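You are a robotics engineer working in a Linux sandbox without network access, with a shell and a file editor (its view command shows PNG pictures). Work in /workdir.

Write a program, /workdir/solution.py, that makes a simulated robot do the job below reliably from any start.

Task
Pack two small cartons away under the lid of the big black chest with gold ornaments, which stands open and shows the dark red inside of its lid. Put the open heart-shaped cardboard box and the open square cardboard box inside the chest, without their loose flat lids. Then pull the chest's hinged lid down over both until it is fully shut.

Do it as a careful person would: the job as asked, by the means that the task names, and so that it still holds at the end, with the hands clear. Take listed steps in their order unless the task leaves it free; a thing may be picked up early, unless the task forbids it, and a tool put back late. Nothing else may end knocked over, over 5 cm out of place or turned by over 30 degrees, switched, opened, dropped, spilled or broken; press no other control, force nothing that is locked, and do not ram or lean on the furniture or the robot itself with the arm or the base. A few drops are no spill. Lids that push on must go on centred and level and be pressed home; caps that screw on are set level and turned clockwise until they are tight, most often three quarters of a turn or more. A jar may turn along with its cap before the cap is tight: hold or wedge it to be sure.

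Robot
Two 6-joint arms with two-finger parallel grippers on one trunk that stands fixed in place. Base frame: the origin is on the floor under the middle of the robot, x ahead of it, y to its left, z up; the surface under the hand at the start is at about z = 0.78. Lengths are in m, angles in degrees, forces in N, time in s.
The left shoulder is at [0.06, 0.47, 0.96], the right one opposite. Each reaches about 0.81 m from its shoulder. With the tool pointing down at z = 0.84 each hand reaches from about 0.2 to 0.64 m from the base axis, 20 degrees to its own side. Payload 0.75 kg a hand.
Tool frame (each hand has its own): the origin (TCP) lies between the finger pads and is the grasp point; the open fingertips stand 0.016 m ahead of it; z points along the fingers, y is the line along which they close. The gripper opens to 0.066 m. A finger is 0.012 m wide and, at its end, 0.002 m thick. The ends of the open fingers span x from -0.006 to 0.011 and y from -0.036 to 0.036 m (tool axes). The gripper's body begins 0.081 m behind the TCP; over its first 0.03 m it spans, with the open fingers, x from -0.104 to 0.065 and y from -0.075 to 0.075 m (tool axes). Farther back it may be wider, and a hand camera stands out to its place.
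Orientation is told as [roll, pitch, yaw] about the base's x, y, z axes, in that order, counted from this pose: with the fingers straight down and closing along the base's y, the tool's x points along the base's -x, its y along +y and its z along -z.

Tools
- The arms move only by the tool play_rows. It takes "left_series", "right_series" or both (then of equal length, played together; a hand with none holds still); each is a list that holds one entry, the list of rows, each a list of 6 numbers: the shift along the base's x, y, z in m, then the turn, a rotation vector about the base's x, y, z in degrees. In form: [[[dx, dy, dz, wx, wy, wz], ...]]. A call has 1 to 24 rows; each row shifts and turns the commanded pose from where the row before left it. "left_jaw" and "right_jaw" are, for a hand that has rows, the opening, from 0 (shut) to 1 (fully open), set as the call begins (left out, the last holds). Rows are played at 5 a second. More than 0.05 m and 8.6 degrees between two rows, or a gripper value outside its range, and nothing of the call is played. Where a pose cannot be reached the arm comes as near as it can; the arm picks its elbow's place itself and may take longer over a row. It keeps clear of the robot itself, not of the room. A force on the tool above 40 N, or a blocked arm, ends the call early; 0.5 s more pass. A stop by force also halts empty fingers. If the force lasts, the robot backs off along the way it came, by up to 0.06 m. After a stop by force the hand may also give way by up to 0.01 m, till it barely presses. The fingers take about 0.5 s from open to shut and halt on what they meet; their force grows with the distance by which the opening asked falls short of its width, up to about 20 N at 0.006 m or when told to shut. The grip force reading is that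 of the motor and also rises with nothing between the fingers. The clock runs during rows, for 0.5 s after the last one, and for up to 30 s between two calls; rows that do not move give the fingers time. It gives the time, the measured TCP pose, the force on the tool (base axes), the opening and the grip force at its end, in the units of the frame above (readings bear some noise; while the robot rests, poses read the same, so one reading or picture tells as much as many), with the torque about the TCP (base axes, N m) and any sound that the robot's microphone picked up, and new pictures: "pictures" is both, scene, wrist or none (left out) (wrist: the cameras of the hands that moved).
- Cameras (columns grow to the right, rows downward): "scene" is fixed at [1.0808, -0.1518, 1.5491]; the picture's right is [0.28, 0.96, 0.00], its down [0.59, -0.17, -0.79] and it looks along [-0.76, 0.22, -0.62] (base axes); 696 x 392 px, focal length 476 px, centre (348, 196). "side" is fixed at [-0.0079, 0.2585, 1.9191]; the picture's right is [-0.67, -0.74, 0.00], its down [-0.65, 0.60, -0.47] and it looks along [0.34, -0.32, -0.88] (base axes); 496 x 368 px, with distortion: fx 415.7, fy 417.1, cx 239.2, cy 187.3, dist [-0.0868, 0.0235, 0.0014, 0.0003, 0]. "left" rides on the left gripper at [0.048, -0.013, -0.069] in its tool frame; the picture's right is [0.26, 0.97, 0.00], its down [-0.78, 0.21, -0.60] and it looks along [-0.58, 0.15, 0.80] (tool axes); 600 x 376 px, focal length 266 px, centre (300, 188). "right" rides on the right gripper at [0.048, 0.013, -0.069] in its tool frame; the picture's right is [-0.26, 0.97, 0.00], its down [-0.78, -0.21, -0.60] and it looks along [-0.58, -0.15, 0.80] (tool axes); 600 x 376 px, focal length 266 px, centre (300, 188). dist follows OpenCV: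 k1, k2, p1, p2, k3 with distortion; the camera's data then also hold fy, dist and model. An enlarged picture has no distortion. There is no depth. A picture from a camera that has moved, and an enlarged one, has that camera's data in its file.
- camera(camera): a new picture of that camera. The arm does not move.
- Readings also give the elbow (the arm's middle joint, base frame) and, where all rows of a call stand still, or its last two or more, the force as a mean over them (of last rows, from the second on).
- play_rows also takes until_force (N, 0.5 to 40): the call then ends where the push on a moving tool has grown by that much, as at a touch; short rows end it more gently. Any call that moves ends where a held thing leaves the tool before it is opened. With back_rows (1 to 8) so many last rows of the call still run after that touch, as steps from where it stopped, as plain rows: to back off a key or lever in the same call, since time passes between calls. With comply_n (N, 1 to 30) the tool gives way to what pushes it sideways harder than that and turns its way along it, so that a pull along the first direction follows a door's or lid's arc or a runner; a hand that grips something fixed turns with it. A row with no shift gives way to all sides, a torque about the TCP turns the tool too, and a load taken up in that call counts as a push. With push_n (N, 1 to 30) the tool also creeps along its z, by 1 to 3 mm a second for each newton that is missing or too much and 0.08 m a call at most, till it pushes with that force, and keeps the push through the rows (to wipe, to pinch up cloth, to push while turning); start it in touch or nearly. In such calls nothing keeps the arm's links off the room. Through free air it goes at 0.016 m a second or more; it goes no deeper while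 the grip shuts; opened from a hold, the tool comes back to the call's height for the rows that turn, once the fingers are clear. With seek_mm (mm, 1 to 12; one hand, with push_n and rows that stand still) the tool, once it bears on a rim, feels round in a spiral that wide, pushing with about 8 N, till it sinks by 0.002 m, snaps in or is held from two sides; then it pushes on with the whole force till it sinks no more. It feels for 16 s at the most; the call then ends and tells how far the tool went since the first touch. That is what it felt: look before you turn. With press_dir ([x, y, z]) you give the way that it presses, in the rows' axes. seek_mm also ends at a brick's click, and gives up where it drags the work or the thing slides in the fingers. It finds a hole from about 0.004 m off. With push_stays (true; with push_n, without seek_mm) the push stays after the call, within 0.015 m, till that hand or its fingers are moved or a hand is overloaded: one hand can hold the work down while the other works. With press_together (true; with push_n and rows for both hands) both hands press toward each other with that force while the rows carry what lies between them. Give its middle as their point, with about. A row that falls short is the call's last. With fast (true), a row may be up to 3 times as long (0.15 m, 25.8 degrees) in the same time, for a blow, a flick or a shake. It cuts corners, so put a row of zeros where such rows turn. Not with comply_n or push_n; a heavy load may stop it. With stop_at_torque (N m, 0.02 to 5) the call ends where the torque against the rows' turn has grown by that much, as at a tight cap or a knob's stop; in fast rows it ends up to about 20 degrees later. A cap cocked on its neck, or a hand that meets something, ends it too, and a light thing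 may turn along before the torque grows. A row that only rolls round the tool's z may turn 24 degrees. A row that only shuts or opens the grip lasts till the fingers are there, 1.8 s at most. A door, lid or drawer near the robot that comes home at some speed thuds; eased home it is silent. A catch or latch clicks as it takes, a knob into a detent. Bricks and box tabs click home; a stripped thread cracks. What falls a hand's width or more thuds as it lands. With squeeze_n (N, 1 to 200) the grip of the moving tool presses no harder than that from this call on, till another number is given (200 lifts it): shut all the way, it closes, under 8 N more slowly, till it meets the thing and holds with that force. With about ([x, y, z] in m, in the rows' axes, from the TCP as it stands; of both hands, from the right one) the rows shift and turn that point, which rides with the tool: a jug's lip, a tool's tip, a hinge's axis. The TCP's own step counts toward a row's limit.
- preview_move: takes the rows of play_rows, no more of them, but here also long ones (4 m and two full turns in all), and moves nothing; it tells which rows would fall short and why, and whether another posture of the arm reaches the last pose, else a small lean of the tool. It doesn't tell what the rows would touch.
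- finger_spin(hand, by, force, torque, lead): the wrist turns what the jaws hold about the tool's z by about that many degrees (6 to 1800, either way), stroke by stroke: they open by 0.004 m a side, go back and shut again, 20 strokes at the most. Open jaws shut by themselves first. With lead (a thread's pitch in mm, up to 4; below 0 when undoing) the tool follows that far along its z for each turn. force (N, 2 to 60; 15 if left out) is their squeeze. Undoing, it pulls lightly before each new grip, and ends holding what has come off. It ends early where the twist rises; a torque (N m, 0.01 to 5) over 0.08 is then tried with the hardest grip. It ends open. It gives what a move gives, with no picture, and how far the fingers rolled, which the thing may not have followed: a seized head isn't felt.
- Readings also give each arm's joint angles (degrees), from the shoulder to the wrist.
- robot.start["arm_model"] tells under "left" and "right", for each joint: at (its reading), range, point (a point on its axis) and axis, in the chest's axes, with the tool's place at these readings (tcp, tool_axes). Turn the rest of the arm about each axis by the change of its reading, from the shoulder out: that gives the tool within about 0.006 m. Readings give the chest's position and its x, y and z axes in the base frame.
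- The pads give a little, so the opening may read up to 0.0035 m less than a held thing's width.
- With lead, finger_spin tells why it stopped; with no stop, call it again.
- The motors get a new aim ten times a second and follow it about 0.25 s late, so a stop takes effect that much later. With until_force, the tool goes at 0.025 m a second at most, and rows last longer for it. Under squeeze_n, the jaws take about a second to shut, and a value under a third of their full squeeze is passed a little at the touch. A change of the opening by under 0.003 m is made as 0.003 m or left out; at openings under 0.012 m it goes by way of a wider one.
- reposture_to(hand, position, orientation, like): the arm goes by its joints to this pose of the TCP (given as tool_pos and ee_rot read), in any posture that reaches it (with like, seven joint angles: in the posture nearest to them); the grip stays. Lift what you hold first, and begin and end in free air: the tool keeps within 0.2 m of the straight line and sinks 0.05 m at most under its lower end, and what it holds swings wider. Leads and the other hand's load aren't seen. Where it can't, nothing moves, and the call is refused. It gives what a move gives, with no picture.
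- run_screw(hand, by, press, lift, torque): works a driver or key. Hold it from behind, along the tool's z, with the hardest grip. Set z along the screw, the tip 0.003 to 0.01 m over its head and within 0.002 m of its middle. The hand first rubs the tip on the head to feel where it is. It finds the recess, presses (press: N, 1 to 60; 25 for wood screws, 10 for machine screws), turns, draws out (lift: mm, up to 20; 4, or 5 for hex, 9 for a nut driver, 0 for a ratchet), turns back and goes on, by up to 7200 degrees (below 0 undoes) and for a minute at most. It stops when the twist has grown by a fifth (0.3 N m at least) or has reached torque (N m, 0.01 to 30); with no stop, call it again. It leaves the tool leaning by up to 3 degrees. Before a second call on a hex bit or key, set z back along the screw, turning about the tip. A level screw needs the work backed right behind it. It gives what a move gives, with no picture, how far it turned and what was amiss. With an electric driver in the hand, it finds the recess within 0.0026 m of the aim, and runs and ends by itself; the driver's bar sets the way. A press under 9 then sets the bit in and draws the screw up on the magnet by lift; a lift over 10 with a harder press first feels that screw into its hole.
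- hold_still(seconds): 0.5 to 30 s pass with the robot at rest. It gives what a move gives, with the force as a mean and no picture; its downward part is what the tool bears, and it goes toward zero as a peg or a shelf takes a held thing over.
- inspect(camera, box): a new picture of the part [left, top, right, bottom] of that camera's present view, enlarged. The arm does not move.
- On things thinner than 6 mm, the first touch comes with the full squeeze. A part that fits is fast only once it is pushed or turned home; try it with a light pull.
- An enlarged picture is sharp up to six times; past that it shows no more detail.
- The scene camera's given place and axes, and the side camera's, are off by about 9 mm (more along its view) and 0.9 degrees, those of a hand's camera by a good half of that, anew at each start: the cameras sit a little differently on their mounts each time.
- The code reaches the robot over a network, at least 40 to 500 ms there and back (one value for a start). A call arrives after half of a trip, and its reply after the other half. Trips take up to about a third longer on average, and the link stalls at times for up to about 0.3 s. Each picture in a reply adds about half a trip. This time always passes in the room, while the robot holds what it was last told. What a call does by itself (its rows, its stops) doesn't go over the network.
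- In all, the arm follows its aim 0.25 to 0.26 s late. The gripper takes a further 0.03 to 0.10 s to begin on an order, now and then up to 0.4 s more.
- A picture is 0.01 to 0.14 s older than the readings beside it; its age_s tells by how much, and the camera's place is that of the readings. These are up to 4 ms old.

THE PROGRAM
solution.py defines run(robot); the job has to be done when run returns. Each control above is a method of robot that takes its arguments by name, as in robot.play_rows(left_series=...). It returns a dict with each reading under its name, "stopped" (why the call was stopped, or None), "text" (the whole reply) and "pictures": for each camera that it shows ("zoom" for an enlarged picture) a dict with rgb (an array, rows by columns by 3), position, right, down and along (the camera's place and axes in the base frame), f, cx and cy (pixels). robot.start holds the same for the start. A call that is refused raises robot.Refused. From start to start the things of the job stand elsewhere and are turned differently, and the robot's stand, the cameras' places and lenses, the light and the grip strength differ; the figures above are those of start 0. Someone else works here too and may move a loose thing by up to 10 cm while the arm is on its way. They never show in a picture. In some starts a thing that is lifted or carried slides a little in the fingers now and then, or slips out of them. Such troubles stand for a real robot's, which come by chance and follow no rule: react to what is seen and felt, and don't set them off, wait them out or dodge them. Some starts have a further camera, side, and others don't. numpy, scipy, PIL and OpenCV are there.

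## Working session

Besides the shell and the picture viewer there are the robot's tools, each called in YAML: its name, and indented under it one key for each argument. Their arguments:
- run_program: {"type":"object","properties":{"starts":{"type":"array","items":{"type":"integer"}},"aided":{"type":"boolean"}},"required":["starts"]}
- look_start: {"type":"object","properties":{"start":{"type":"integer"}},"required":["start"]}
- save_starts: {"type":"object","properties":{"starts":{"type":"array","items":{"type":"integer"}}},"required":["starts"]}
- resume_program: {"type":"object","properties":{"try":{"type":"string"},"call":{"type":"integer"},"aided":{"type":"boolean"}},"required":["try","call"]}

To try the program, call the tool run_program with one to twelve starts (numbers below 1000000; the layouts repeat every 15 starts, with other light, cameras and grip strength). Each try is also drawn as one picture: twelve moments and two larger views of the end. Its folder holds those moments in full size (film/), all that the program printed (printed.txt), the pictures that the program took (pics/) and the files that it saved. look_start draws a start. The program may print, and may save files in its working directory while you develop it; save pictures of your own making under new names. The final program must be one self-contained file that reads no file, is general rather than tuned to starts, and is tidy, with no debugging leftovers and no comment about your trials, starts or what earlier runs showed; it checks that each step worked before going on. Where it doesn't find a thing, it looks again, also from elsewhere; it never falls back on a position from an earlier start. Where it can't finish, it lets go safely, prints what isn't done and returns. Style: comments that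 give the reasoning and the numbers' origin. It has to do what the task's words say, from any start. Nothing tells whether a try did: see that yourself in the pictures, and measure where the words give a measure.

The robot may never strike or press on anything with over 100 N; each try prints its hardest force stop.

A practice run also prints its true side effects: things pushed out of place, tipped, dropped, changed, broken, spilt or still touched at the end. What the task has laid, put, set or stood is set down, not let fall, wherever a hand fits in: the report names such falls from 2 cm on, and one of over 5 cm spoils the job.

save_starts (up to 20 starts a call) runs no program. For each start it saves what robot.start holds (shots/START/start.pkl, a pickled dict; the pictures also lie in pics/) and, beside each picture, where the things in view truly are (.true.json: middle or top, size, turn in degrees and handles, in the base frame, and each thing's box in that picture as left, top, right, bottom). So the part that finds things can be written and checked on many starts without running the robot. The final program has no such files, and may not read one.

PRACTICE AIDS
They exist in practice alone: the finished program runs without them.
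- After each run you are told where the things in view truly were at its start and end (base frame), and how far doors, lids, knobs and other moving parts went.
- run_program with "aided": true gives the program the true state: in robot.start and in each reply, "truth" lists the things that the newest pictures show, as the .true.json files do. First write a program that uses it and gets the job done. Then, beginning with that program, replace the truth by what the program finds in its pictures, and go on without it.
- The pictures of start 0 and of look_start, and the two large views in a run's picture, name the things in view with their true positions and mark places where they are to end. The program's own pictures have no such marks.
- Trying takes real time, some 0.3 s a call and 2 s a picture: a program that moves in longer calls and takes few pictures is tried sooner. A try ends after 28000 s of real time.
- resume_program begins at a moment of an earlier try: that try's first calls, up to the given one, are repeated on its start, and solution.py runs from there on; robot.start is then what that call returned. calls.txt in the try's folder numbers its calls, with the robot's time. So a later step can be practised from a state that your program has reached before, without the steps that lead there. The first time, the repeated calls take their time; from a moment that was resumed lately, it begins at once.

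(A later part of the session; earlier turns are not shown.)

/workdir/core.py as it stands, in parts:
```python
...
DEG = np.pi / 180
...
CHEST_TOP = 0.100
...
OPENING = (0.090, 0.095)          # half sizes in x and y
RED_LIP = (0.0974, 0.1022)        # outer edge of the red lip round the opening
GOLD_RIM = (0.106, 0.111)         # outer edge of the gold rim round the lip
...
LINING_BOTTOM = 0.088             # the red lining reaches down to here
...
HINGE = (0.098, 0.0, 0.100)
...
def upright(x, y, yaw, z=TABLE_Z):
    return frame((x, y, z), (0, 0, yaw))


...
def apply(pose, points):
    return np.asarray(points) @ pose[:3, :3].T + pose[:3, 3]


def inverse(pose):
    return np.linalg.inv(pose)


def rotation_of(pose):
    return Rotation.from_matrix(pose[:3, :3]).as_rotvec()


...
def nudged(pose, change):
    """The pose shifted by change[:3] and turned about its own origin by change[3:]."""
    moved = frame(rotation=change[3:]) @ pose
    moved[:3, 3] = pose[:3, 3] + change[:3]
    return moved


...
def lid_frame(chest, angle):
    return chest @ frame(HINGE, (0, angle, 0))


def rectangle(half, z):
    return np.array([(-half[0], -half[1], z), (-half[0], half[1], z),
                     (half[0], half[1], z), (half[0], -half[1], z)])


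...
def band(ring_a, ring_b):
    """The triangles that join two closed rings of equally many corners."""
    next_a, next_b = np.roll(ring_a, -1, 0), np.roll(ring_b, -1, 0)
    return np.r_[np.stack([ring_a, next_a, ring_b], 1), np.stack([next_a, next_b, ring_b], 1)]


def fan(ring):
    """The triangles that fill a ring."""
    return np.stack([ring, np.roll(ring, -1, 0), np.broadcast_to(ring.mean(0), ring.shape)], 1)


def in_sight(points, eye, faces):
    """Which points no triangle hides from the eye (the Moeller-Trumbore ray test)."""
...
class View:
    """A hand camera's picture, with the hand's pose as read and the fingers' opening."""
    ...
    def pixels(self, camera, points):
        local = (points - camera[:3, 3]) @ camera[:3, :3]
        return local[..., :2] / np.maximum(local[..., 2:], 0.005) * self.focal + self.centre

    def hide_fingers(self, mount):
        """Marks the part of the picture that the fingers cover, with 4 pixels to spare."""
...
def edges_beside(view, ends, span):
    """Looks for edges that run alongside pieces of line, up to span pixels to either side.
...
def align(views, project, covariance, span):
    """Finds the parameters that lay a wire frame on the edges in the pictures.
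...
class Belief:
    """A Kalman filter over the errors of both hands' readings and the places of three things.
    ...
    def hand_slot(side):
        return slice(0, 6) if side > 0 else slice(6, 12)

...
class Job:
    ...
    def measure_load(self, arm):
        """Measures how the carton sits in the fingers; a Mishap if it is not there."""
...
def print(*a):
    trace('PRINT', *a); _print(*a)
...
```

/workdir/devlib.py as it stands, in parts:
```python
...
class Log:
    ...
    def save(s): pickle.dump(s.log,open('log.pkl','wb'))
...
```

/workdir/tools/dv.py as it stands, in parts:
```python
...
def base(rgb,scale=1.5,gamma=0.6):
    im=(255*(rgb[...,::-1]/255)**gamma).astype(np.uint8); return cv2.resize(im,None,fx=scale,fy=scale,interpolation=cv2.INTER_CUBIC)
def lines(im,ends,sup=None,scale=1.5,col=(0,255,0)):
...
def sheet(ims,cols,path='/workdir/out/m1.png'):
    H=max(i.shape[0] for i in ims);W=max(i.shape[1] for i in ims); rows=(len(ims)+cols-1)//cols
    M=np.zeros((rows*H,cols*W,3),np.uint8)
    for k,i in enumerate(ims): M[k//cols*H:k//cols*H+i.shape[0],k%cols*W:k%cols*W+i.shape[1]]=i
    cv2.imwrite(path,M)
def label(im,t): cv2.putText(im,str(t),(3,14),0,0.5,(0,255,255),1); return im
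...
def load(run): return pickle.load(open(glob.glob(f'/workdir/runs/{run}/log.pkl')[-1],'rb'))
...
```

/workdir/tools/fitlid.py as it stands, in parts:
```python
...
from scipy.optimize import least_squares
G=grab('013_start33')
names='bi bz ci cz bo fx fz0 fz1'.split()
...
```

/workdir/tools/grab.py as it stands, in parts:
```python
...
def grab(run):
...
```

```bash
cd /workdir && cat > tools/fitlid2.py <<'E'
from dv import *
from grab import grab
import core; from core import *
names='L W p0 p1 bf br bs bz cf cr cs cz bo fx fy fz0 fz1 fw wx wy ru'.split()
g0=np.array([195,101,.8,5,21,21,21,36,17,17,17,41,7,88,93,10,79,2.5,98.3,103.3,92])/1000
def model(g,angle):
    d=dict(zip(names,g))
    def ring(f,r,s,z): return np.array([(-d['L']+f,-d['W']+s,z),(-d['L']+f,d['W']-s,z),(-r,d['W']-s,z),(-r,-d['W']+s,z)])
    pu,po=ring(0,0,0,d['p0']),ring(0,0,0,d['p1']); B=(d['bf'],d['br'],d['bs']); C=np.array((d['cf'],d['cr'],d['cs']))
    bb,bt,cu,ct,ib=ring(*B,d['p1']),ring(*B,d['bz']),ring(*C,d['bz']),ring(*C,d['cz']),ring(*(C+d['bo']),d['cz'])
    def cut(r,n=6,closed=True):
        out=[]
        for a,b in zip(r,np.roll(r,-1,0) if closed else r[1:]):
            l=np.linspace(a,b,n+1); out+=zip(l[:-1],l[1:])
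        return np.array(out)
    le=[cut(r) for r in(pu,po,bb,cu,ct,ib)]+[cut(np.array([a[k],b[k]]),n,False) for a,b,n in((bb,bt,2),) for k in range(4)]
    lf=[fan(pu),fan(po),band(pu,po),band(bb,bt),fan(cu),band(cu,ct),fan(ct)]
    H=lid_frame(np.eye(4),angle); W=(d['wx'],d['wy'])
    op,lip,rim=(rectangle(h,CHEST_TOP) for h in(OPENING,RED_LIP,GOLD_RIM)); un,foot=rectangle(GOLD_RIM,d['ru']),rectangle(W,0)
    be=[cut(r) for r in(op,lip,rim,un,foot,rectangle(OPENING,LINING_BOTTOM))]+[cut(np.array([foot[k],foot[k]+(0,0,.09)]),3,False) for k in range(4)]
    for s in(1,-1):
        for w in(0,d['fw']):
            be.append(cut(np.array([(-d['fx']+w,s*(W[1]+.0006),d['fz0']+w),(d['fx']-w,s*(W[1]+.0006),d['fz0']+w),(d['fx']-w,s*(W[1]+.0006),d['fz1']-w),(-d['fx']+w,s*(W[1]+.0006),d['fz1']-w)]),4))
            be.append(cut(np.array([(s*(W[0]+.0006),-d['fy']+w,d['fz0']+w),(s*(W[0]+.0006),d['fy']-w,d['fz0']+w),(s*(W[0]+.0006),d['fy']-w,d['fz1']-w),(s*(W[0]+.0006),-d['fy']+w,d['fz1']-w)]),4))
    bf=[band(op,rim),band(rim,un),band(rectangle(W,CHEST_TOP),foot),band(op,rectangle(OPENING,0))]
    return np.concatenate([apply(H,np.concatenate(le))]+be),np.concatenate([apply(H,np.concatenate(lf))]+bf)
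S=[('013_start33','right',(.42,0),{91:100,94:100,98:100,102:100,104:98,107:76,109:61,112:41,114:31,117:12,124:0,131:0,132:0,133:0}),
   ('014_start35','left',(.42,.1),{93:100,96:100,100:100,104:100,106:96,109:75,111:61,114:41,116:31}),
   ('014_start34','right',(.47,-.05),{75:100,78:100,82:100,115:0,116:0,117:0}),
   ('014_start42','left',(.47,.05),{78:100,81:100,85:100,89:100})]
V=[]
for run,h,xy,cs in S:
    G=grab(run)
    for c,a in cs.items():
        if (c,h) not in G: print('no',run,c); continue
        o=G[c,h]; v=View(o['pic'],o['reading'],o['opening']); v.hide_fingers(o['mount']); v.o=o; v.name=f'{run[-2:]}:{c}'; v.chest=upright(*xy,0)
        e=o['state'][Belief.hand_slot(o['side'])].copy(); e[:2]+=np.array(xy)-o['state'][12:14]; v.x=np.r_[e,a*DEG]; v.fixed=a in(0,100); V.append(v)
def cam(v,x): return nudged(v.reading,x[:6])@v.o['mount']
def vis(v,g):
    E,F=model(g,v.x[6]); return in_sight(apply(v.chest,E.mean(1)),cam(v,v.x)[:3,3],apply(v.chest,F))
def proj(v,g,x,shown): return v.pixels(cam(v,x),apply(v.chest,model(g,x[6])[0][shown]))
def fast(v,g,shown):
    E0=model(g,0)[0]; lid=(np.abs(model(g,1.)[0]-E0).sum((1,2))>1e-9)[shown]; E0=E0[shown]; El=E0[lid]-HINGE
    def p(view,ch):
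        x=v.x+ch; E=E0.copy(); E[lid]=apply(lid_frame(np.eye(4),x[6]),El); return v.pixels(cam(v,x),apply(v.chest,E))
    return p
g=g0.copy()
try: g=np.load('/workdir/out/g.npy')
except: pass
for rnd in range(2):
  for v in V:
    sh=vis(v,g); cov=np.diag(np.r_[[.008]*3,[2.5*DEG]*3,(.01 if v.fixed else 3)*DEG]**2)
    ch,_,sup=align([v],fast(v,g,sh),cov*(1 if rnd==0 else .3),50 if rnd==0 else 25); v.x=v.x+ch; v.sup=np.nanmean(sup)
  for it in range(6):
    n=len(g); A=np.diag(np.r_[np.ones(n)/.004**2,np.tile(1/np.r_[[.01]*3,[3*DEG]*3,3*DEG]**2,len(V))]); b=np.zeros(len(A)); b[:n]=(g0-g)/.004**2
    for k,v in enumerate(V):
        if v.fixed: A[n+7*k+6,n+7*k+6]=1e12
        if v.sup<0.33: continue
        sh=vis(v,g); e=proj(v,g,v.x,sh); nr,off,w,seen=edges_beside(v,e,10); wd=[4,3,2.5,2,1.5,1.2][it]
        m=w*np.exp(-.5*(off/wd)**2); t=np.take_along_axis(off,m.argmax(1)[:,None],1)[:,0]; m=m.max(1)*seen
        J=[proj(v,g+1e-5*u,v.x,sh) for u in np.eye(n)]+[proj(v,g,v.x+1e-5*u,sh) for u in np.eye(7)]
        J=np.stack([((j-e).mean(1)*nr).sum(1)/1e-5 for j in J],1); J[m==0]=0; idx=np.r_[np.arange(n),n+7*k+np.arange(7)]
        A[np.ix_(idx,idx)]+=(J.T*m)@J; b[idx]+=(J.T*m)@t
    d=np.linalg.solve(A,b); g+=d[:n]
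    for k,v in enumerate(V): v.x=v.x+d[n+7*k:][:7]
  print({n:round(float(x)*1000,1) for n,x in zip(names,g)})
np.save('/workdir/out/g.npy',g)
ims=[]
for v in V:
    sh=vis(v,g); e=proj(v,g,v.x,sh); nr,off,w,seen=edges_beside(v,e,4); sup=np.where(seen,(w*np.exp(-.5*off**2)).max(1),np.nan)
    print(v.name,np.round(v.x*np.r_[[1000]*3,[1/DEG]*4],1),round(v.sup,2),round(np.nanmean(sup),2))
    if v.name in sys.argv: ims.append(label(lines(base(v.o['pic']['rgb'],1.4,.55),e,sup,1.4),v.name))
if ims: sheet(ims,2)
E
rm -f out/m1.png out/g.npy; time python tools/fitlid2.py 33:98 33:112 33:131 33:133 35:100 42:85
```

```text
{'L': 195.2, 'W': 101.4, 'p0': -0.1, 'p1': 4.4, 'bf': 20.7, 'br': 17.0, 'bs': 24.3, 'bz': 36.1, 'cf': 16.7, 'cr': 15.3, 'cs': 19.5, 'cz': 42.2, 'bo': 7.4, 'fx': 87.9, 'fy': 93.7, 'fz0': 10.4, 'fz1': 78.7, 'fw': 2.3, 'wx': 98.6, 'wy': 103.8, 'ru': 92.2}
{'L': 194.9, 'W': 101.0, 'p0': -0.0, 'p1': 4.5, 'bf': 20.2, 'br': 18.5, 'bs': 25.7, 'bz': 36.6, 'cf': 15.9, 'cr': 16.6, 'cs': 21.0, 'cz': 42.7, 'bo': 7.3, 'fx': 88.0, 'fy': 93.6, 'fz0': 10.1, 'fz1': 78.5, 'fw': 2.3, 'wx': 98.8, 'wy': 103.6, 'ru': 92.3}
33:91 [  5.1   4.6  -3.9  -0.7   0.3  -1.3 100. ] 0.75 0.75
33:94 [ -2.8  13.4  -6.3  -1.5   0.9   0.6 100. ] 0.72 0.72
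33:98 [ -3.   13.2  -6.5  -1.4   1.1   0.4 100. ] 0.66 0.66
33:102 [ -3.1  12.4  -6.8  -1.4   0.8   0.6 100. ] 0.65 0.74
33:104 [-6.  11.3 -4.9  0.3 -0.6  2.5 94.3] 0.7 0.71
33:107 [-1.2 12.8 -5.4 -1.5  1.   0.7 78.5] 0.65 0.67
33:109 [-3.1 10.  -5.5 -1.2  0.6  0.2 60.6] 0.6 0.63
33:112 [-3.6 10.2 -6.3 -1.6  0.6  0.5 41.6] 0.65 0.68
33:114 [-4.3  9.5 -7.2 -1.7  0.1  0.4 32.6] 0.61 0.6
33:117 [-3.3  9.8 -6.1 -1.2  0.7  0.2 14. ] 0.58 0.62
33:124 [-3.  10.7 -6.8 -0.9  0.4  0.4 -0. ] 0.62 0.72
33:131 [-2.2 11.4 -6.4 -1.5  0.4  0.2 -0. ] 0.69 0.74
33:132 [ 2.8  3.8 -8.3 -0.1 -1.  -0.8 -0. ] 0.63 0.65
33:133 [ 2.5  5.3 -9.  -0.2 -1.4 -1.2 -0. ] 0.74 0.8
35:93 [ -1.2  -4.7  -3.2   1.2  -4.5  -4.5 100. ] 0.77 0.76
35:96 [-10.1 -11.7 -11.1   5.   -4.3  -1.4 100. ] 0.77 0.77
35:100 [-10.8 -13.4 -10.4   5.2  -4.7  -1.8 100. ] 0.72 0.71
35:104 [ -9.4  -9.2   4.1   3.2  -5.3  -9.2 100. ] 0.5 0.45
35:106 [-24.8 -12.9  -2.3   5.5 -10.   -1.8  87.6] 0.76 0.84
35:109 [-15.5 -11.7 -14.6   5.2  -5.   -2.4  71.9] 0.71 0.79
35:111 [-15.7  -9.6 -14.8   4.   -5.2  -1.7  53.4] 0.56 0.54
35:114 [-5.1 -5.7 -5.   3.5 -0.3 -3.  40.4] 0.58 0.59
35:116 [-16.   -3.9 -14.7   4.   -6.   -3.2  26.9] 0.59 0.62
34:75 [ -4.1   0.9  -0.2   2.5  -0.6  -4.3 100. ] 0.74 0.73
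34:78 [  2.7  -2.9   5.5   0.2   4.3  -2.5 100. ] 0.74 0.74
34:82 [  2.7  -3.3   5.5   0.4   4.4  -2.5 100. ] 0.73 0.73
34:115 [ 1.2 -1.4  0.6 -0.1  3.2 -4.5 -0. ] 0.73 0.76
34:116 [-2.7  1.4  1.3  3.2  0.5 -4.2 -0. ] 0.69 0.71
34:117 [-4.   2.7  0.8  3.1  0.1 -4.  -0. ] 0.77 0.83
42:78 [ -7.6   0.6  -2.8  -2.    0.7  -1.4 100. ] 0.73 0.74
42:81 [  6.4  13.3  12.1  -3.3  -1.1   2.3 100. ] 0.67 0.68
42:85 [  6.7  12.9  12.1  -3.2  -1.    2.2 100. ] 0.67 0.69
42:89 [  4.2  17.5  -5.9  -3.9   0.4   3.9 100. ] 0.47 0.47
real	0m28.858s
user	0m36.446s
sys	0m0.411s
```

View /workdir/out/m1.png

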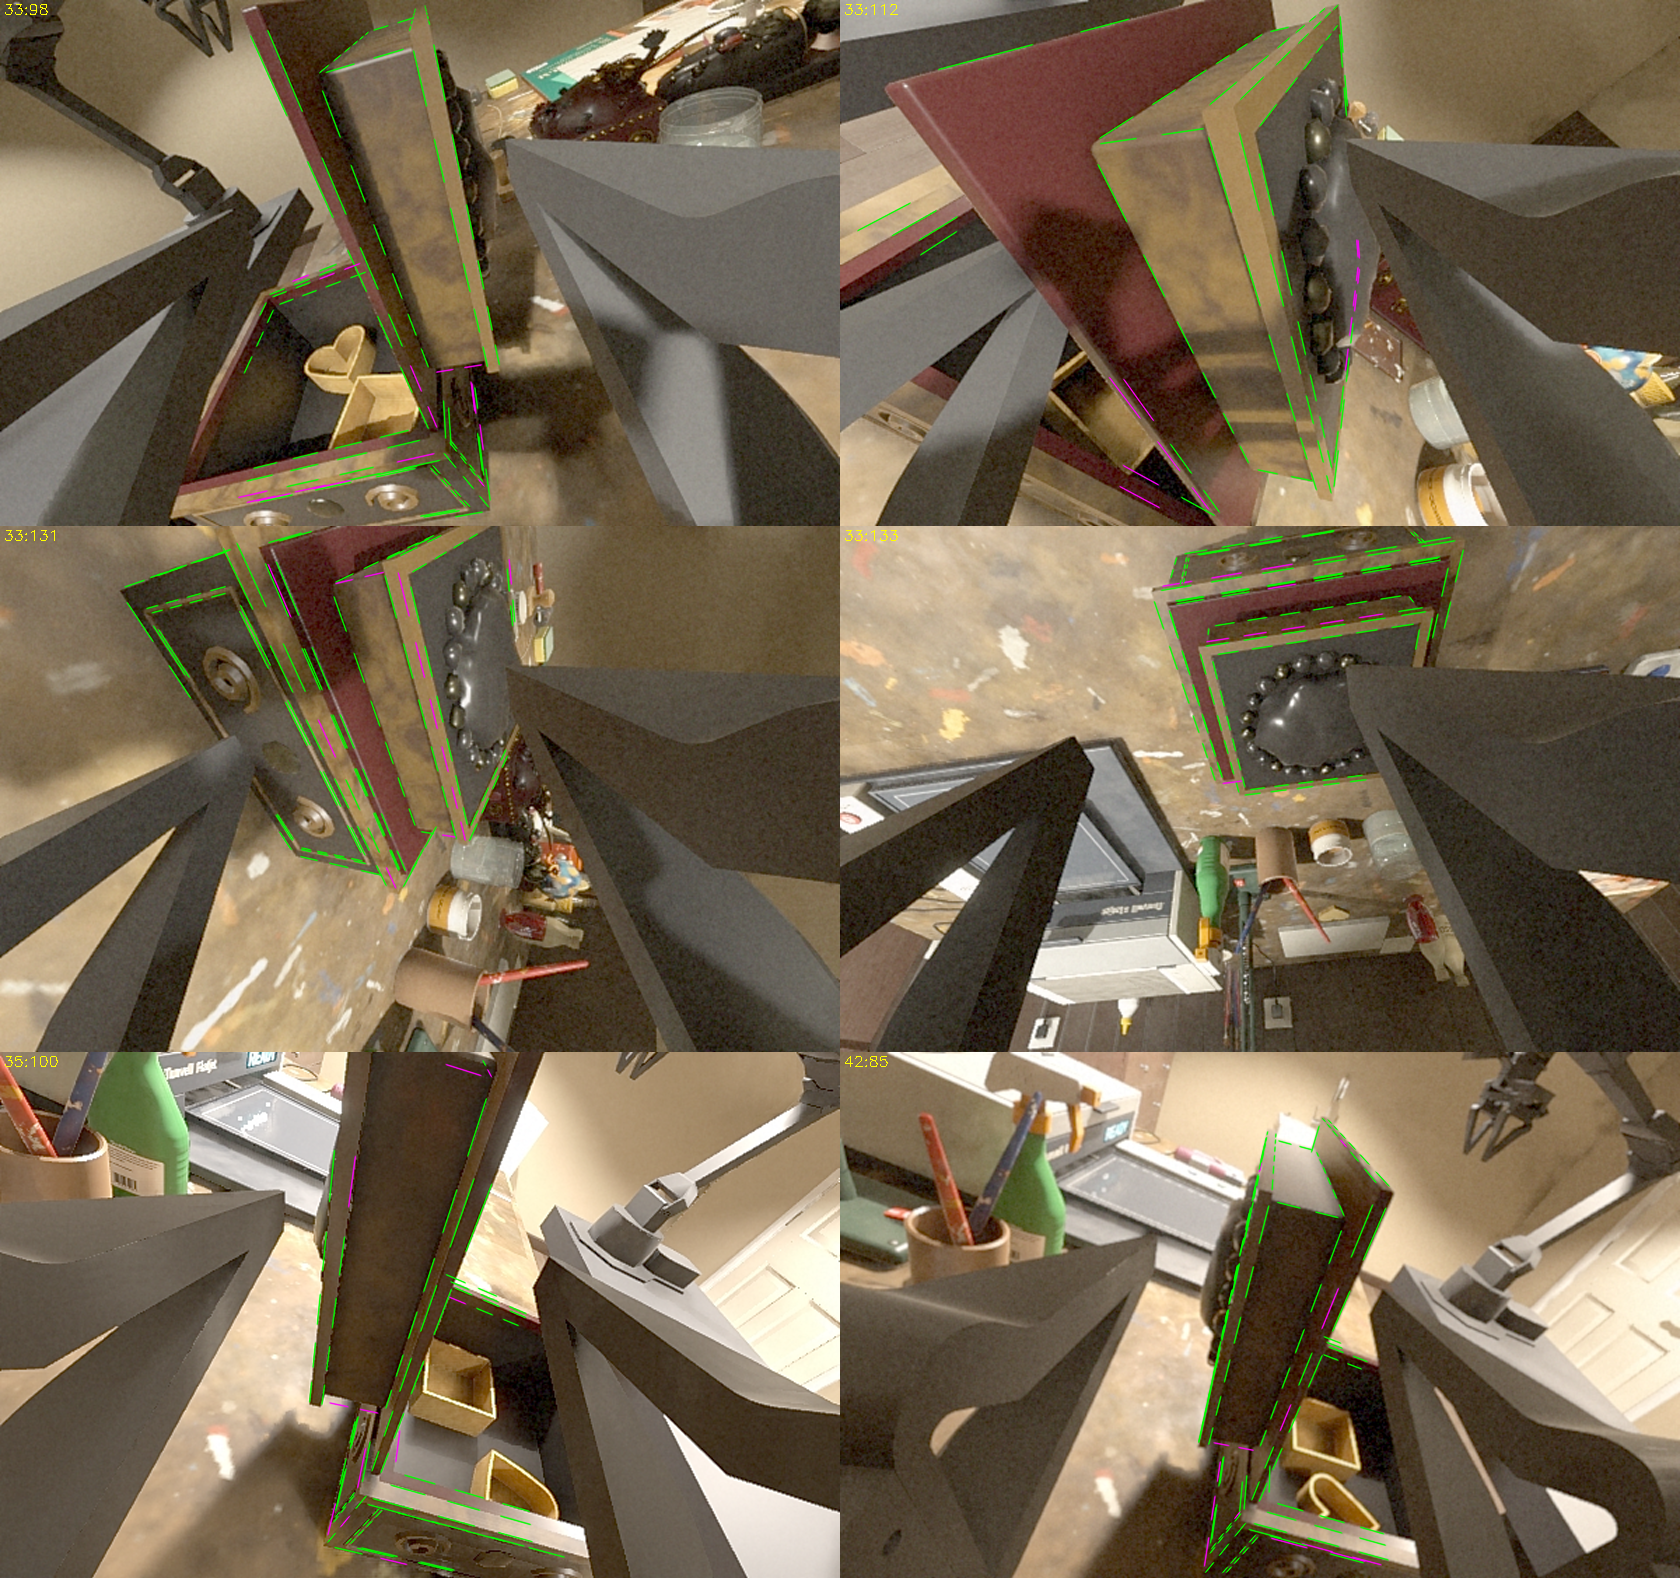

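```bash
cd /workdir && python - <<'E'
import numpy as np
g=np.load('out/g.npy'); g[5]=0.021; g[9]=0.017; np.save('out/g.npy',g)
s=open('tools/fitlid2.py').read().replace("try: g=np.load('/workdir/out/g.npy')","try: g=np.load('/workdir/out/g.npy'); g0=g.copy()").replace("if v.sup<0.33: continue","if v.sup<0.62: continue")
open('tools/fitlid2.py','w').write(s)
E
python tools/fitlid2.py | head -2;  python tools/fitlid2.py | cut -c1-330
```

```text
{'L': 195.0, 'W': 101.6, 'p0': 0.1, 'p1': 4.7, 'bf': 20.1, 'br': 21.1, 'bs': 27.0, 'bz': 36.6, 'cf': 15.9, 'cr': 16.9, 'cs': 21.8, 'cz': 42.8, 'bo': 7.3, 'fx': 88.0, 'fy': 93.5, 'fz0': 10.2, 'fz1': 78.7, 'fw': 2.4, 'wx': 98.8, 'wy': 103.8, 'ru': 92.3}
{'L': 194.9, 'W': 101.6, 'p0': 0.2, 'p1': 4.7, 'bf': 20.0, 'br': 21.2, 'bs': 26.9, 'bz': 36.6, 'cf': 15.7, 'cr': 17.0, 'cs': 21.9, 'cz': 42.8, 'bo': 7.2, 'fx': 88.0, 'fy': 93.7, 'fz0': 10.4, 'fz1': 78.6, 'fw': 2.5, 'wx': 98.7, 'wy': 103.6, 'ru': 92.4}
{'L': 194.9, 'W': 101.5, 'p0': 0.1, 'p1': 4.7, 'bf': 20.0, 'br': 21.2, 'bs': 27.0, 'bz': 36.6, 'cf': 15.6, 'cr': 17.2, 'cs': 21.8, 'cz': 42.7, 'bo': 7.2, 'fx': 88.0, 'fy': 93.6, 'fz0': 10.4, 'fz1': 78.5, 'fw': 2.5, 'wx': 98.8, 'wy': 103.5, 'ru': 92.4}
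{'L': 194.8, 'W': 101.5, 'p0': 0.1, 'p1': 4.7, 'bf': 20.0, 'br': 21.2, 'bs': 27.0, 'bz': 36.6, 'cf': 15.7, 'cr': 17.0, 'cs': 21.9, 'cz': 42.7, 'bo': 7.2, 'fx': 88.0, 'fy': 93.6, 'fz0': 10.4, 'fz1': 78.4, 'fw': 2.5, 'wx': 98.7, 'wy': 103.4, 'ru': 92.4}
33:91 [  4.9   3.9  -4.3  -0.5   0.2  -1.3 100. ] 0.74 0.74
33:94 [ -2.9  13.2  -6.4  -1.4   0.9   0.5 100. ] 0.73 0.74
33:98 [ -3.   13.2  -6.4  -1.3   1.    0.4 100. ] 0.68 0.66
33:102 [ -3.   12.8  -6.5  -1.4   0.9   0.5 100. ] 0.7 0.7
33:104 [-5.2 10.4 -4.9  0.4 -0.4  3.  94.7] 0.75 0.73
33:107 [-2.5 12.7 -5.7 -1.3  0.6  0.7 78. ] 0.72 0.72
33:109 [ 1.  12.1 -4.6 -1.1  2.3  0.2 62.3] 0.68 0.68
33:112 [-4.  11.5 -6.8 -1.4  0.5  0.5 41.6] 0.73 0.73
33:114 [-4.3 11.  -7.5 -1.5  0.3  0.4 32.7] 0.71 0.71
33:117 [-3.8 10.5 -7.4 -1.3  0.2  0.2 13.6] 0.7 0.7
33:124 [-3.2 11.  -6.6 -1.6  0.3  0.3  0. ] 0.73 0.73
33:131 [-2.2 11.5 -6.6 -1.5  0.4  0.3  0. ] 0.78 0.77
33:132 [ 2.8  7.6 -7.8 -0.6 -0.9 -1.1  0. ] 0.66 0.64
33:133 [ 2.1  5.4 -9.8 -0.2 -1.6 -1.2  0. ] 0.78 0.78
35:93 [ -1.8  -4.2  -3.8   1.1  -4.7  -4.6 100. ] 0.75 0.76
35:96 [-10.6 -11.9 -13.    4.8  -4.2  -1.2 100. ] 0.78 0.77
35:100 [-11.3 -13.2 -13.5   4.8  -4.6  -1.5 100. ] 0.75 0.76
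35:104 [ -8.6 -12.9   4.9   4.9  -4.9  -3.3 100. ] 0.46 0.45
35:106 [-13.1 -13.3 -12.9   5.2  -4.5  -1.4  92.9] 0.9 0.9
35:109 [-20.6 -12.6 -11.6   5.   -6.5  -1.   70.3] 0.71 0.71
35:111 [-3.4 -7.1 -9.9  3.1 -5.1 -0.9 59.6] 0.43 0.43
35:114 [-5.4 -7.1 -5.4  3.4 -0.3 -3.  40.4] 0.66 0.63
35:116 [-15.6  -5.4 -14.6   3.7  -5.7  -3.3  27.2] 0.69 0.7
34:75 [ -4.7   0.8  -0.8   2.5  -0.8  -4.3 100. ] 0.72 0.73
34:78 [  2.5  -3.1   4.5   0.4   4.3  -2.6 100. ] 0.77 0.77
34:82 [  2.6  -3.6   5.    0.5   4.5  -2.5 100. ] 0.76 0.75
34:115 [ 1.6 -1.2  0.1  0.1  3.2 -4.3 -0. ] 0.79 0.79
34:116 [-3.4  3.4  0.4  3.   0.3 -4.5  0. ] 0.71 0.71
34:117 [-4.1  2.9  0.3  3.1  0.  -4.   0. ] 0.82 0.81
42:78 [ -8.1   1.2  -3.3  -2.1   0.5  -1.5 100. ] 0.73 0.73
42:81 [  6.6  13.2  12.2  -3.3  -1.1   2.2 100. ] 0.71 0.71
42:85 [  6.8  12.8  12.1  -3.2  -1.    2.2 100. ] 0.7 0.7
42:89 [ -3.2  24.2 -10.6  -2.8  -0.5   2.6 100. ] 0.39 0.4
```

```bash
cd /workdir && cat > tools/slides.py <<'E'
from dv import *
from grab import grab
import core; from core import *
class R: pass
for run in sys.argv[1:]:
    G=grab(run); L=load(run); r=R(); r.start=L[0][2]; J=Job(r); last=None; first=None
    for (c,h),o in sorted(G.items()):
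        if o['held'] is None: last=None; continue
        a=J.arms[h=='right']; a.mount=o['mount']; a.view=View(o['pic'],o['reading'],o['opening']); a.load=J.cartons[o['held'][0]]
        if last is None: a.load.held=first=o['held'][1]
        try: J.measure_load(a)
        except Mishap: print(run,c,'lost'); continue
        last=a.load.held; d=last@inverse(first); print(run[-2:],c,h[0],L[c][2]['time'],np.round(d[:3,3]*1000,1),np.round(rotation_of(d)/DEG,1),o['opening'],L[c][2][h+'_finger_force'])
E
python tools/slides.py 014_start30 014_start35 014_start42 014_start34
```

```text
30 18 l 35.4 [ 0.3  0.3 -1.3] [ 0.1 -0.4  2.9] 0.0011 33.7
30 19 l 39.1 [ 0.2  0.3 -1.2] [ 0.1 -0.4  2.9] 0.0011 33.3
30 20 l 42.3 [ 0.3  0.4 -1.4] [ 0.  -0.6  2.8] 0.0011 33.2
30 21 l 45.9 [ 0.2  0.4 -1.3] [ 0.1 -0.3  2.9] 0.0011 33.1
30 22 l 50.2 [-0.2  0.3  1.4] [0.2 0.7 3. ] 0.0011 33.5
30 23 l 53.3 [-0.4  0.2  1.2] [-0.1  0.4  3.2] 0.0011 32.6
30 24 l 56.8 [-0.1  0.3  1.4] [0.2 0.8 2.9] 0.0011 33.0
30 25 l 61.1 [-0.5  0.3  7.4] [0.2 0.9 3. ] 0.0011 33.2
30 26 l 64.2 [-0.6  0.3  7.3] [0.1 0.5 3. ] 0.0011 33.0
30 27 l 67.7 [-0.6  0.3  7.5] [0.3 1.2 2.9] 0.0011 32.8
30 28 l 71.9 [-0.2  0.3 12.7] [0.2 1.3 3.1] 0.0011 33.0
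30 29 l 75.0 [-0.3  0.3 12.8] [0.  0.9 3.1] 0.0011 33.1
30 30 l 78.4 [ 0.   0.4 12.8] [0.2 1.5 2.8] 0.0011 32.6
30 31 l 82.8 [-0.2  0.2 12.8] [0.2 1.3 3. ] 0.0011 33.4
30 32 l 85.9 [-0.3  0.3 12.9] [0.2 1.  3.1] 0.0011 33.6
30 33 l 89.3 [-0.1  0.3 12.8] [0.2 1.6 2.8] 0.0011 33.1
30 34 l 93.6 [-0.3  0.2 12.8] [0.1 1.3 3. ] 0.0011 32.4
014_start30 35 lost
35 34 l 72.0 [-0.7  0.3 -1.2] [-0.3 -0.3  3.1] 0.0011 32.8
35 35 l 76.0 [-1.6  0.2  9.2] [-0.1  1.8  3.1] 0.0011 32.8
35 36 l 79.8 [-1.7  0.2  9.2] [-0.   1.7  3.1] 0.0011 33.0
35 40 l 84.8 [-1.7  0.2  9.2] [-0.1  1.7  3.2] 0.0011 33.0
35 45 l 91.3 [-1.7  0.2  9.3] [0.  1.7 3.1] 0.0011 33.3
35 71 r 137.9 [ 0.6  0.1 -0. ] [ 0.3 -0.2  0.2] 0.0011 33.4
35 72 r 141.3 [0.6 0.1 0.1] [ 0.3 -0.1  0. ] 0.0011 33.1
35 74 r 147.9 [ 0.7  0.  -0.2] [ 0.5 -0.1  0.3] 0.0011 33.5
35 77 r 151.8 [0.6 0.  0. ] [ 0.3 -0.2  0.2] 0.0011 32.8
35 82 r 158.1 [0.6 0.1 0. ] [ 0.3 -0.2  0.1] 0.0011 33.0
42 18 l 39.6 [-0.8  0.2  0.4] [ 0.2 -0.8  0. ] 0.0017 27.1
42 19 l 43.6 [-1.   0.4  0.7] [ 0.5 -0.7 -0.1] 0.0017 26.9
42 20 l 46.5 [-1.2  0.1  2.8] [1.2 1.8 0.2] 0.0017 27.0
42 23 l 50.9 [-1.2  0.3  2.8] [1.2 1.8 0.1] 0.0017 27.0
42 28 l 58.2 [-1.3  0.4  2.9] [1.2 1.7 0.1] 0.0017 27.0
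42 56 r 113.9 [-0.1  0.   4.6] [0.2 1.7 0.3] 0.001 27.3
42 57 r 119.8 [-0.6  0.4  5.4] [3.1 2.1 0.8] 0.001 26.3
42 58 r 125.6 [-1.  -0.2  8.1] [0.  1.8 0.4] 0.001 26.3
42 61 r 129.6 [-1.1  0.   8.2] [0.3 1.9 0.2] 0.001 27.3
42 67 r 137.6 [-1.  -0.1  8.2] [0.  1.7 0.3] 0.001 26.8
34 18 l 41.8 [-0.3  0.2  0. ] [-0.2  0.1  3. ] 0.0013 21.7
34 19 l 46.2 [-0.2  0.2  3.9] [-0.2  0.9  3. ] 0.0013 21.9
34 20 l 51.8 [-0.3  0.2  3.8] [-0.2  1.1  3.1] 0.0013 22.2
34 23 l 56.1 [-0.3  0.2  3.6] [-0.2  1.   3.1] 0.0013 21.9
34 30 l 65.2 [-0.3  0.2  3.6] [-0.2  1.1  3.1] 0.0013 21.9
34 55 r 111.9 [ 0.4  0.1 -1. ] [ 0.3 -0.7  0.4] 0.0013 22.3
34 56 r 115.1 [ 0.4 -0.  -1. ] [ 0.3 -0.6  0.5] 0.0013 22.2
34 57 r 118.3 [ 0.3 -0.   5.7] [0.  0.6 0.5] 0.0013 21.6
34 60 r 122.5 [ 0.3 -0.   5.7] [0.  0.6 0.5] 0.0013 22.3
34 65 r 129.6 [0.3 0.1 5.6] [0.  0.3 0.4] 0.0013 22.3
```

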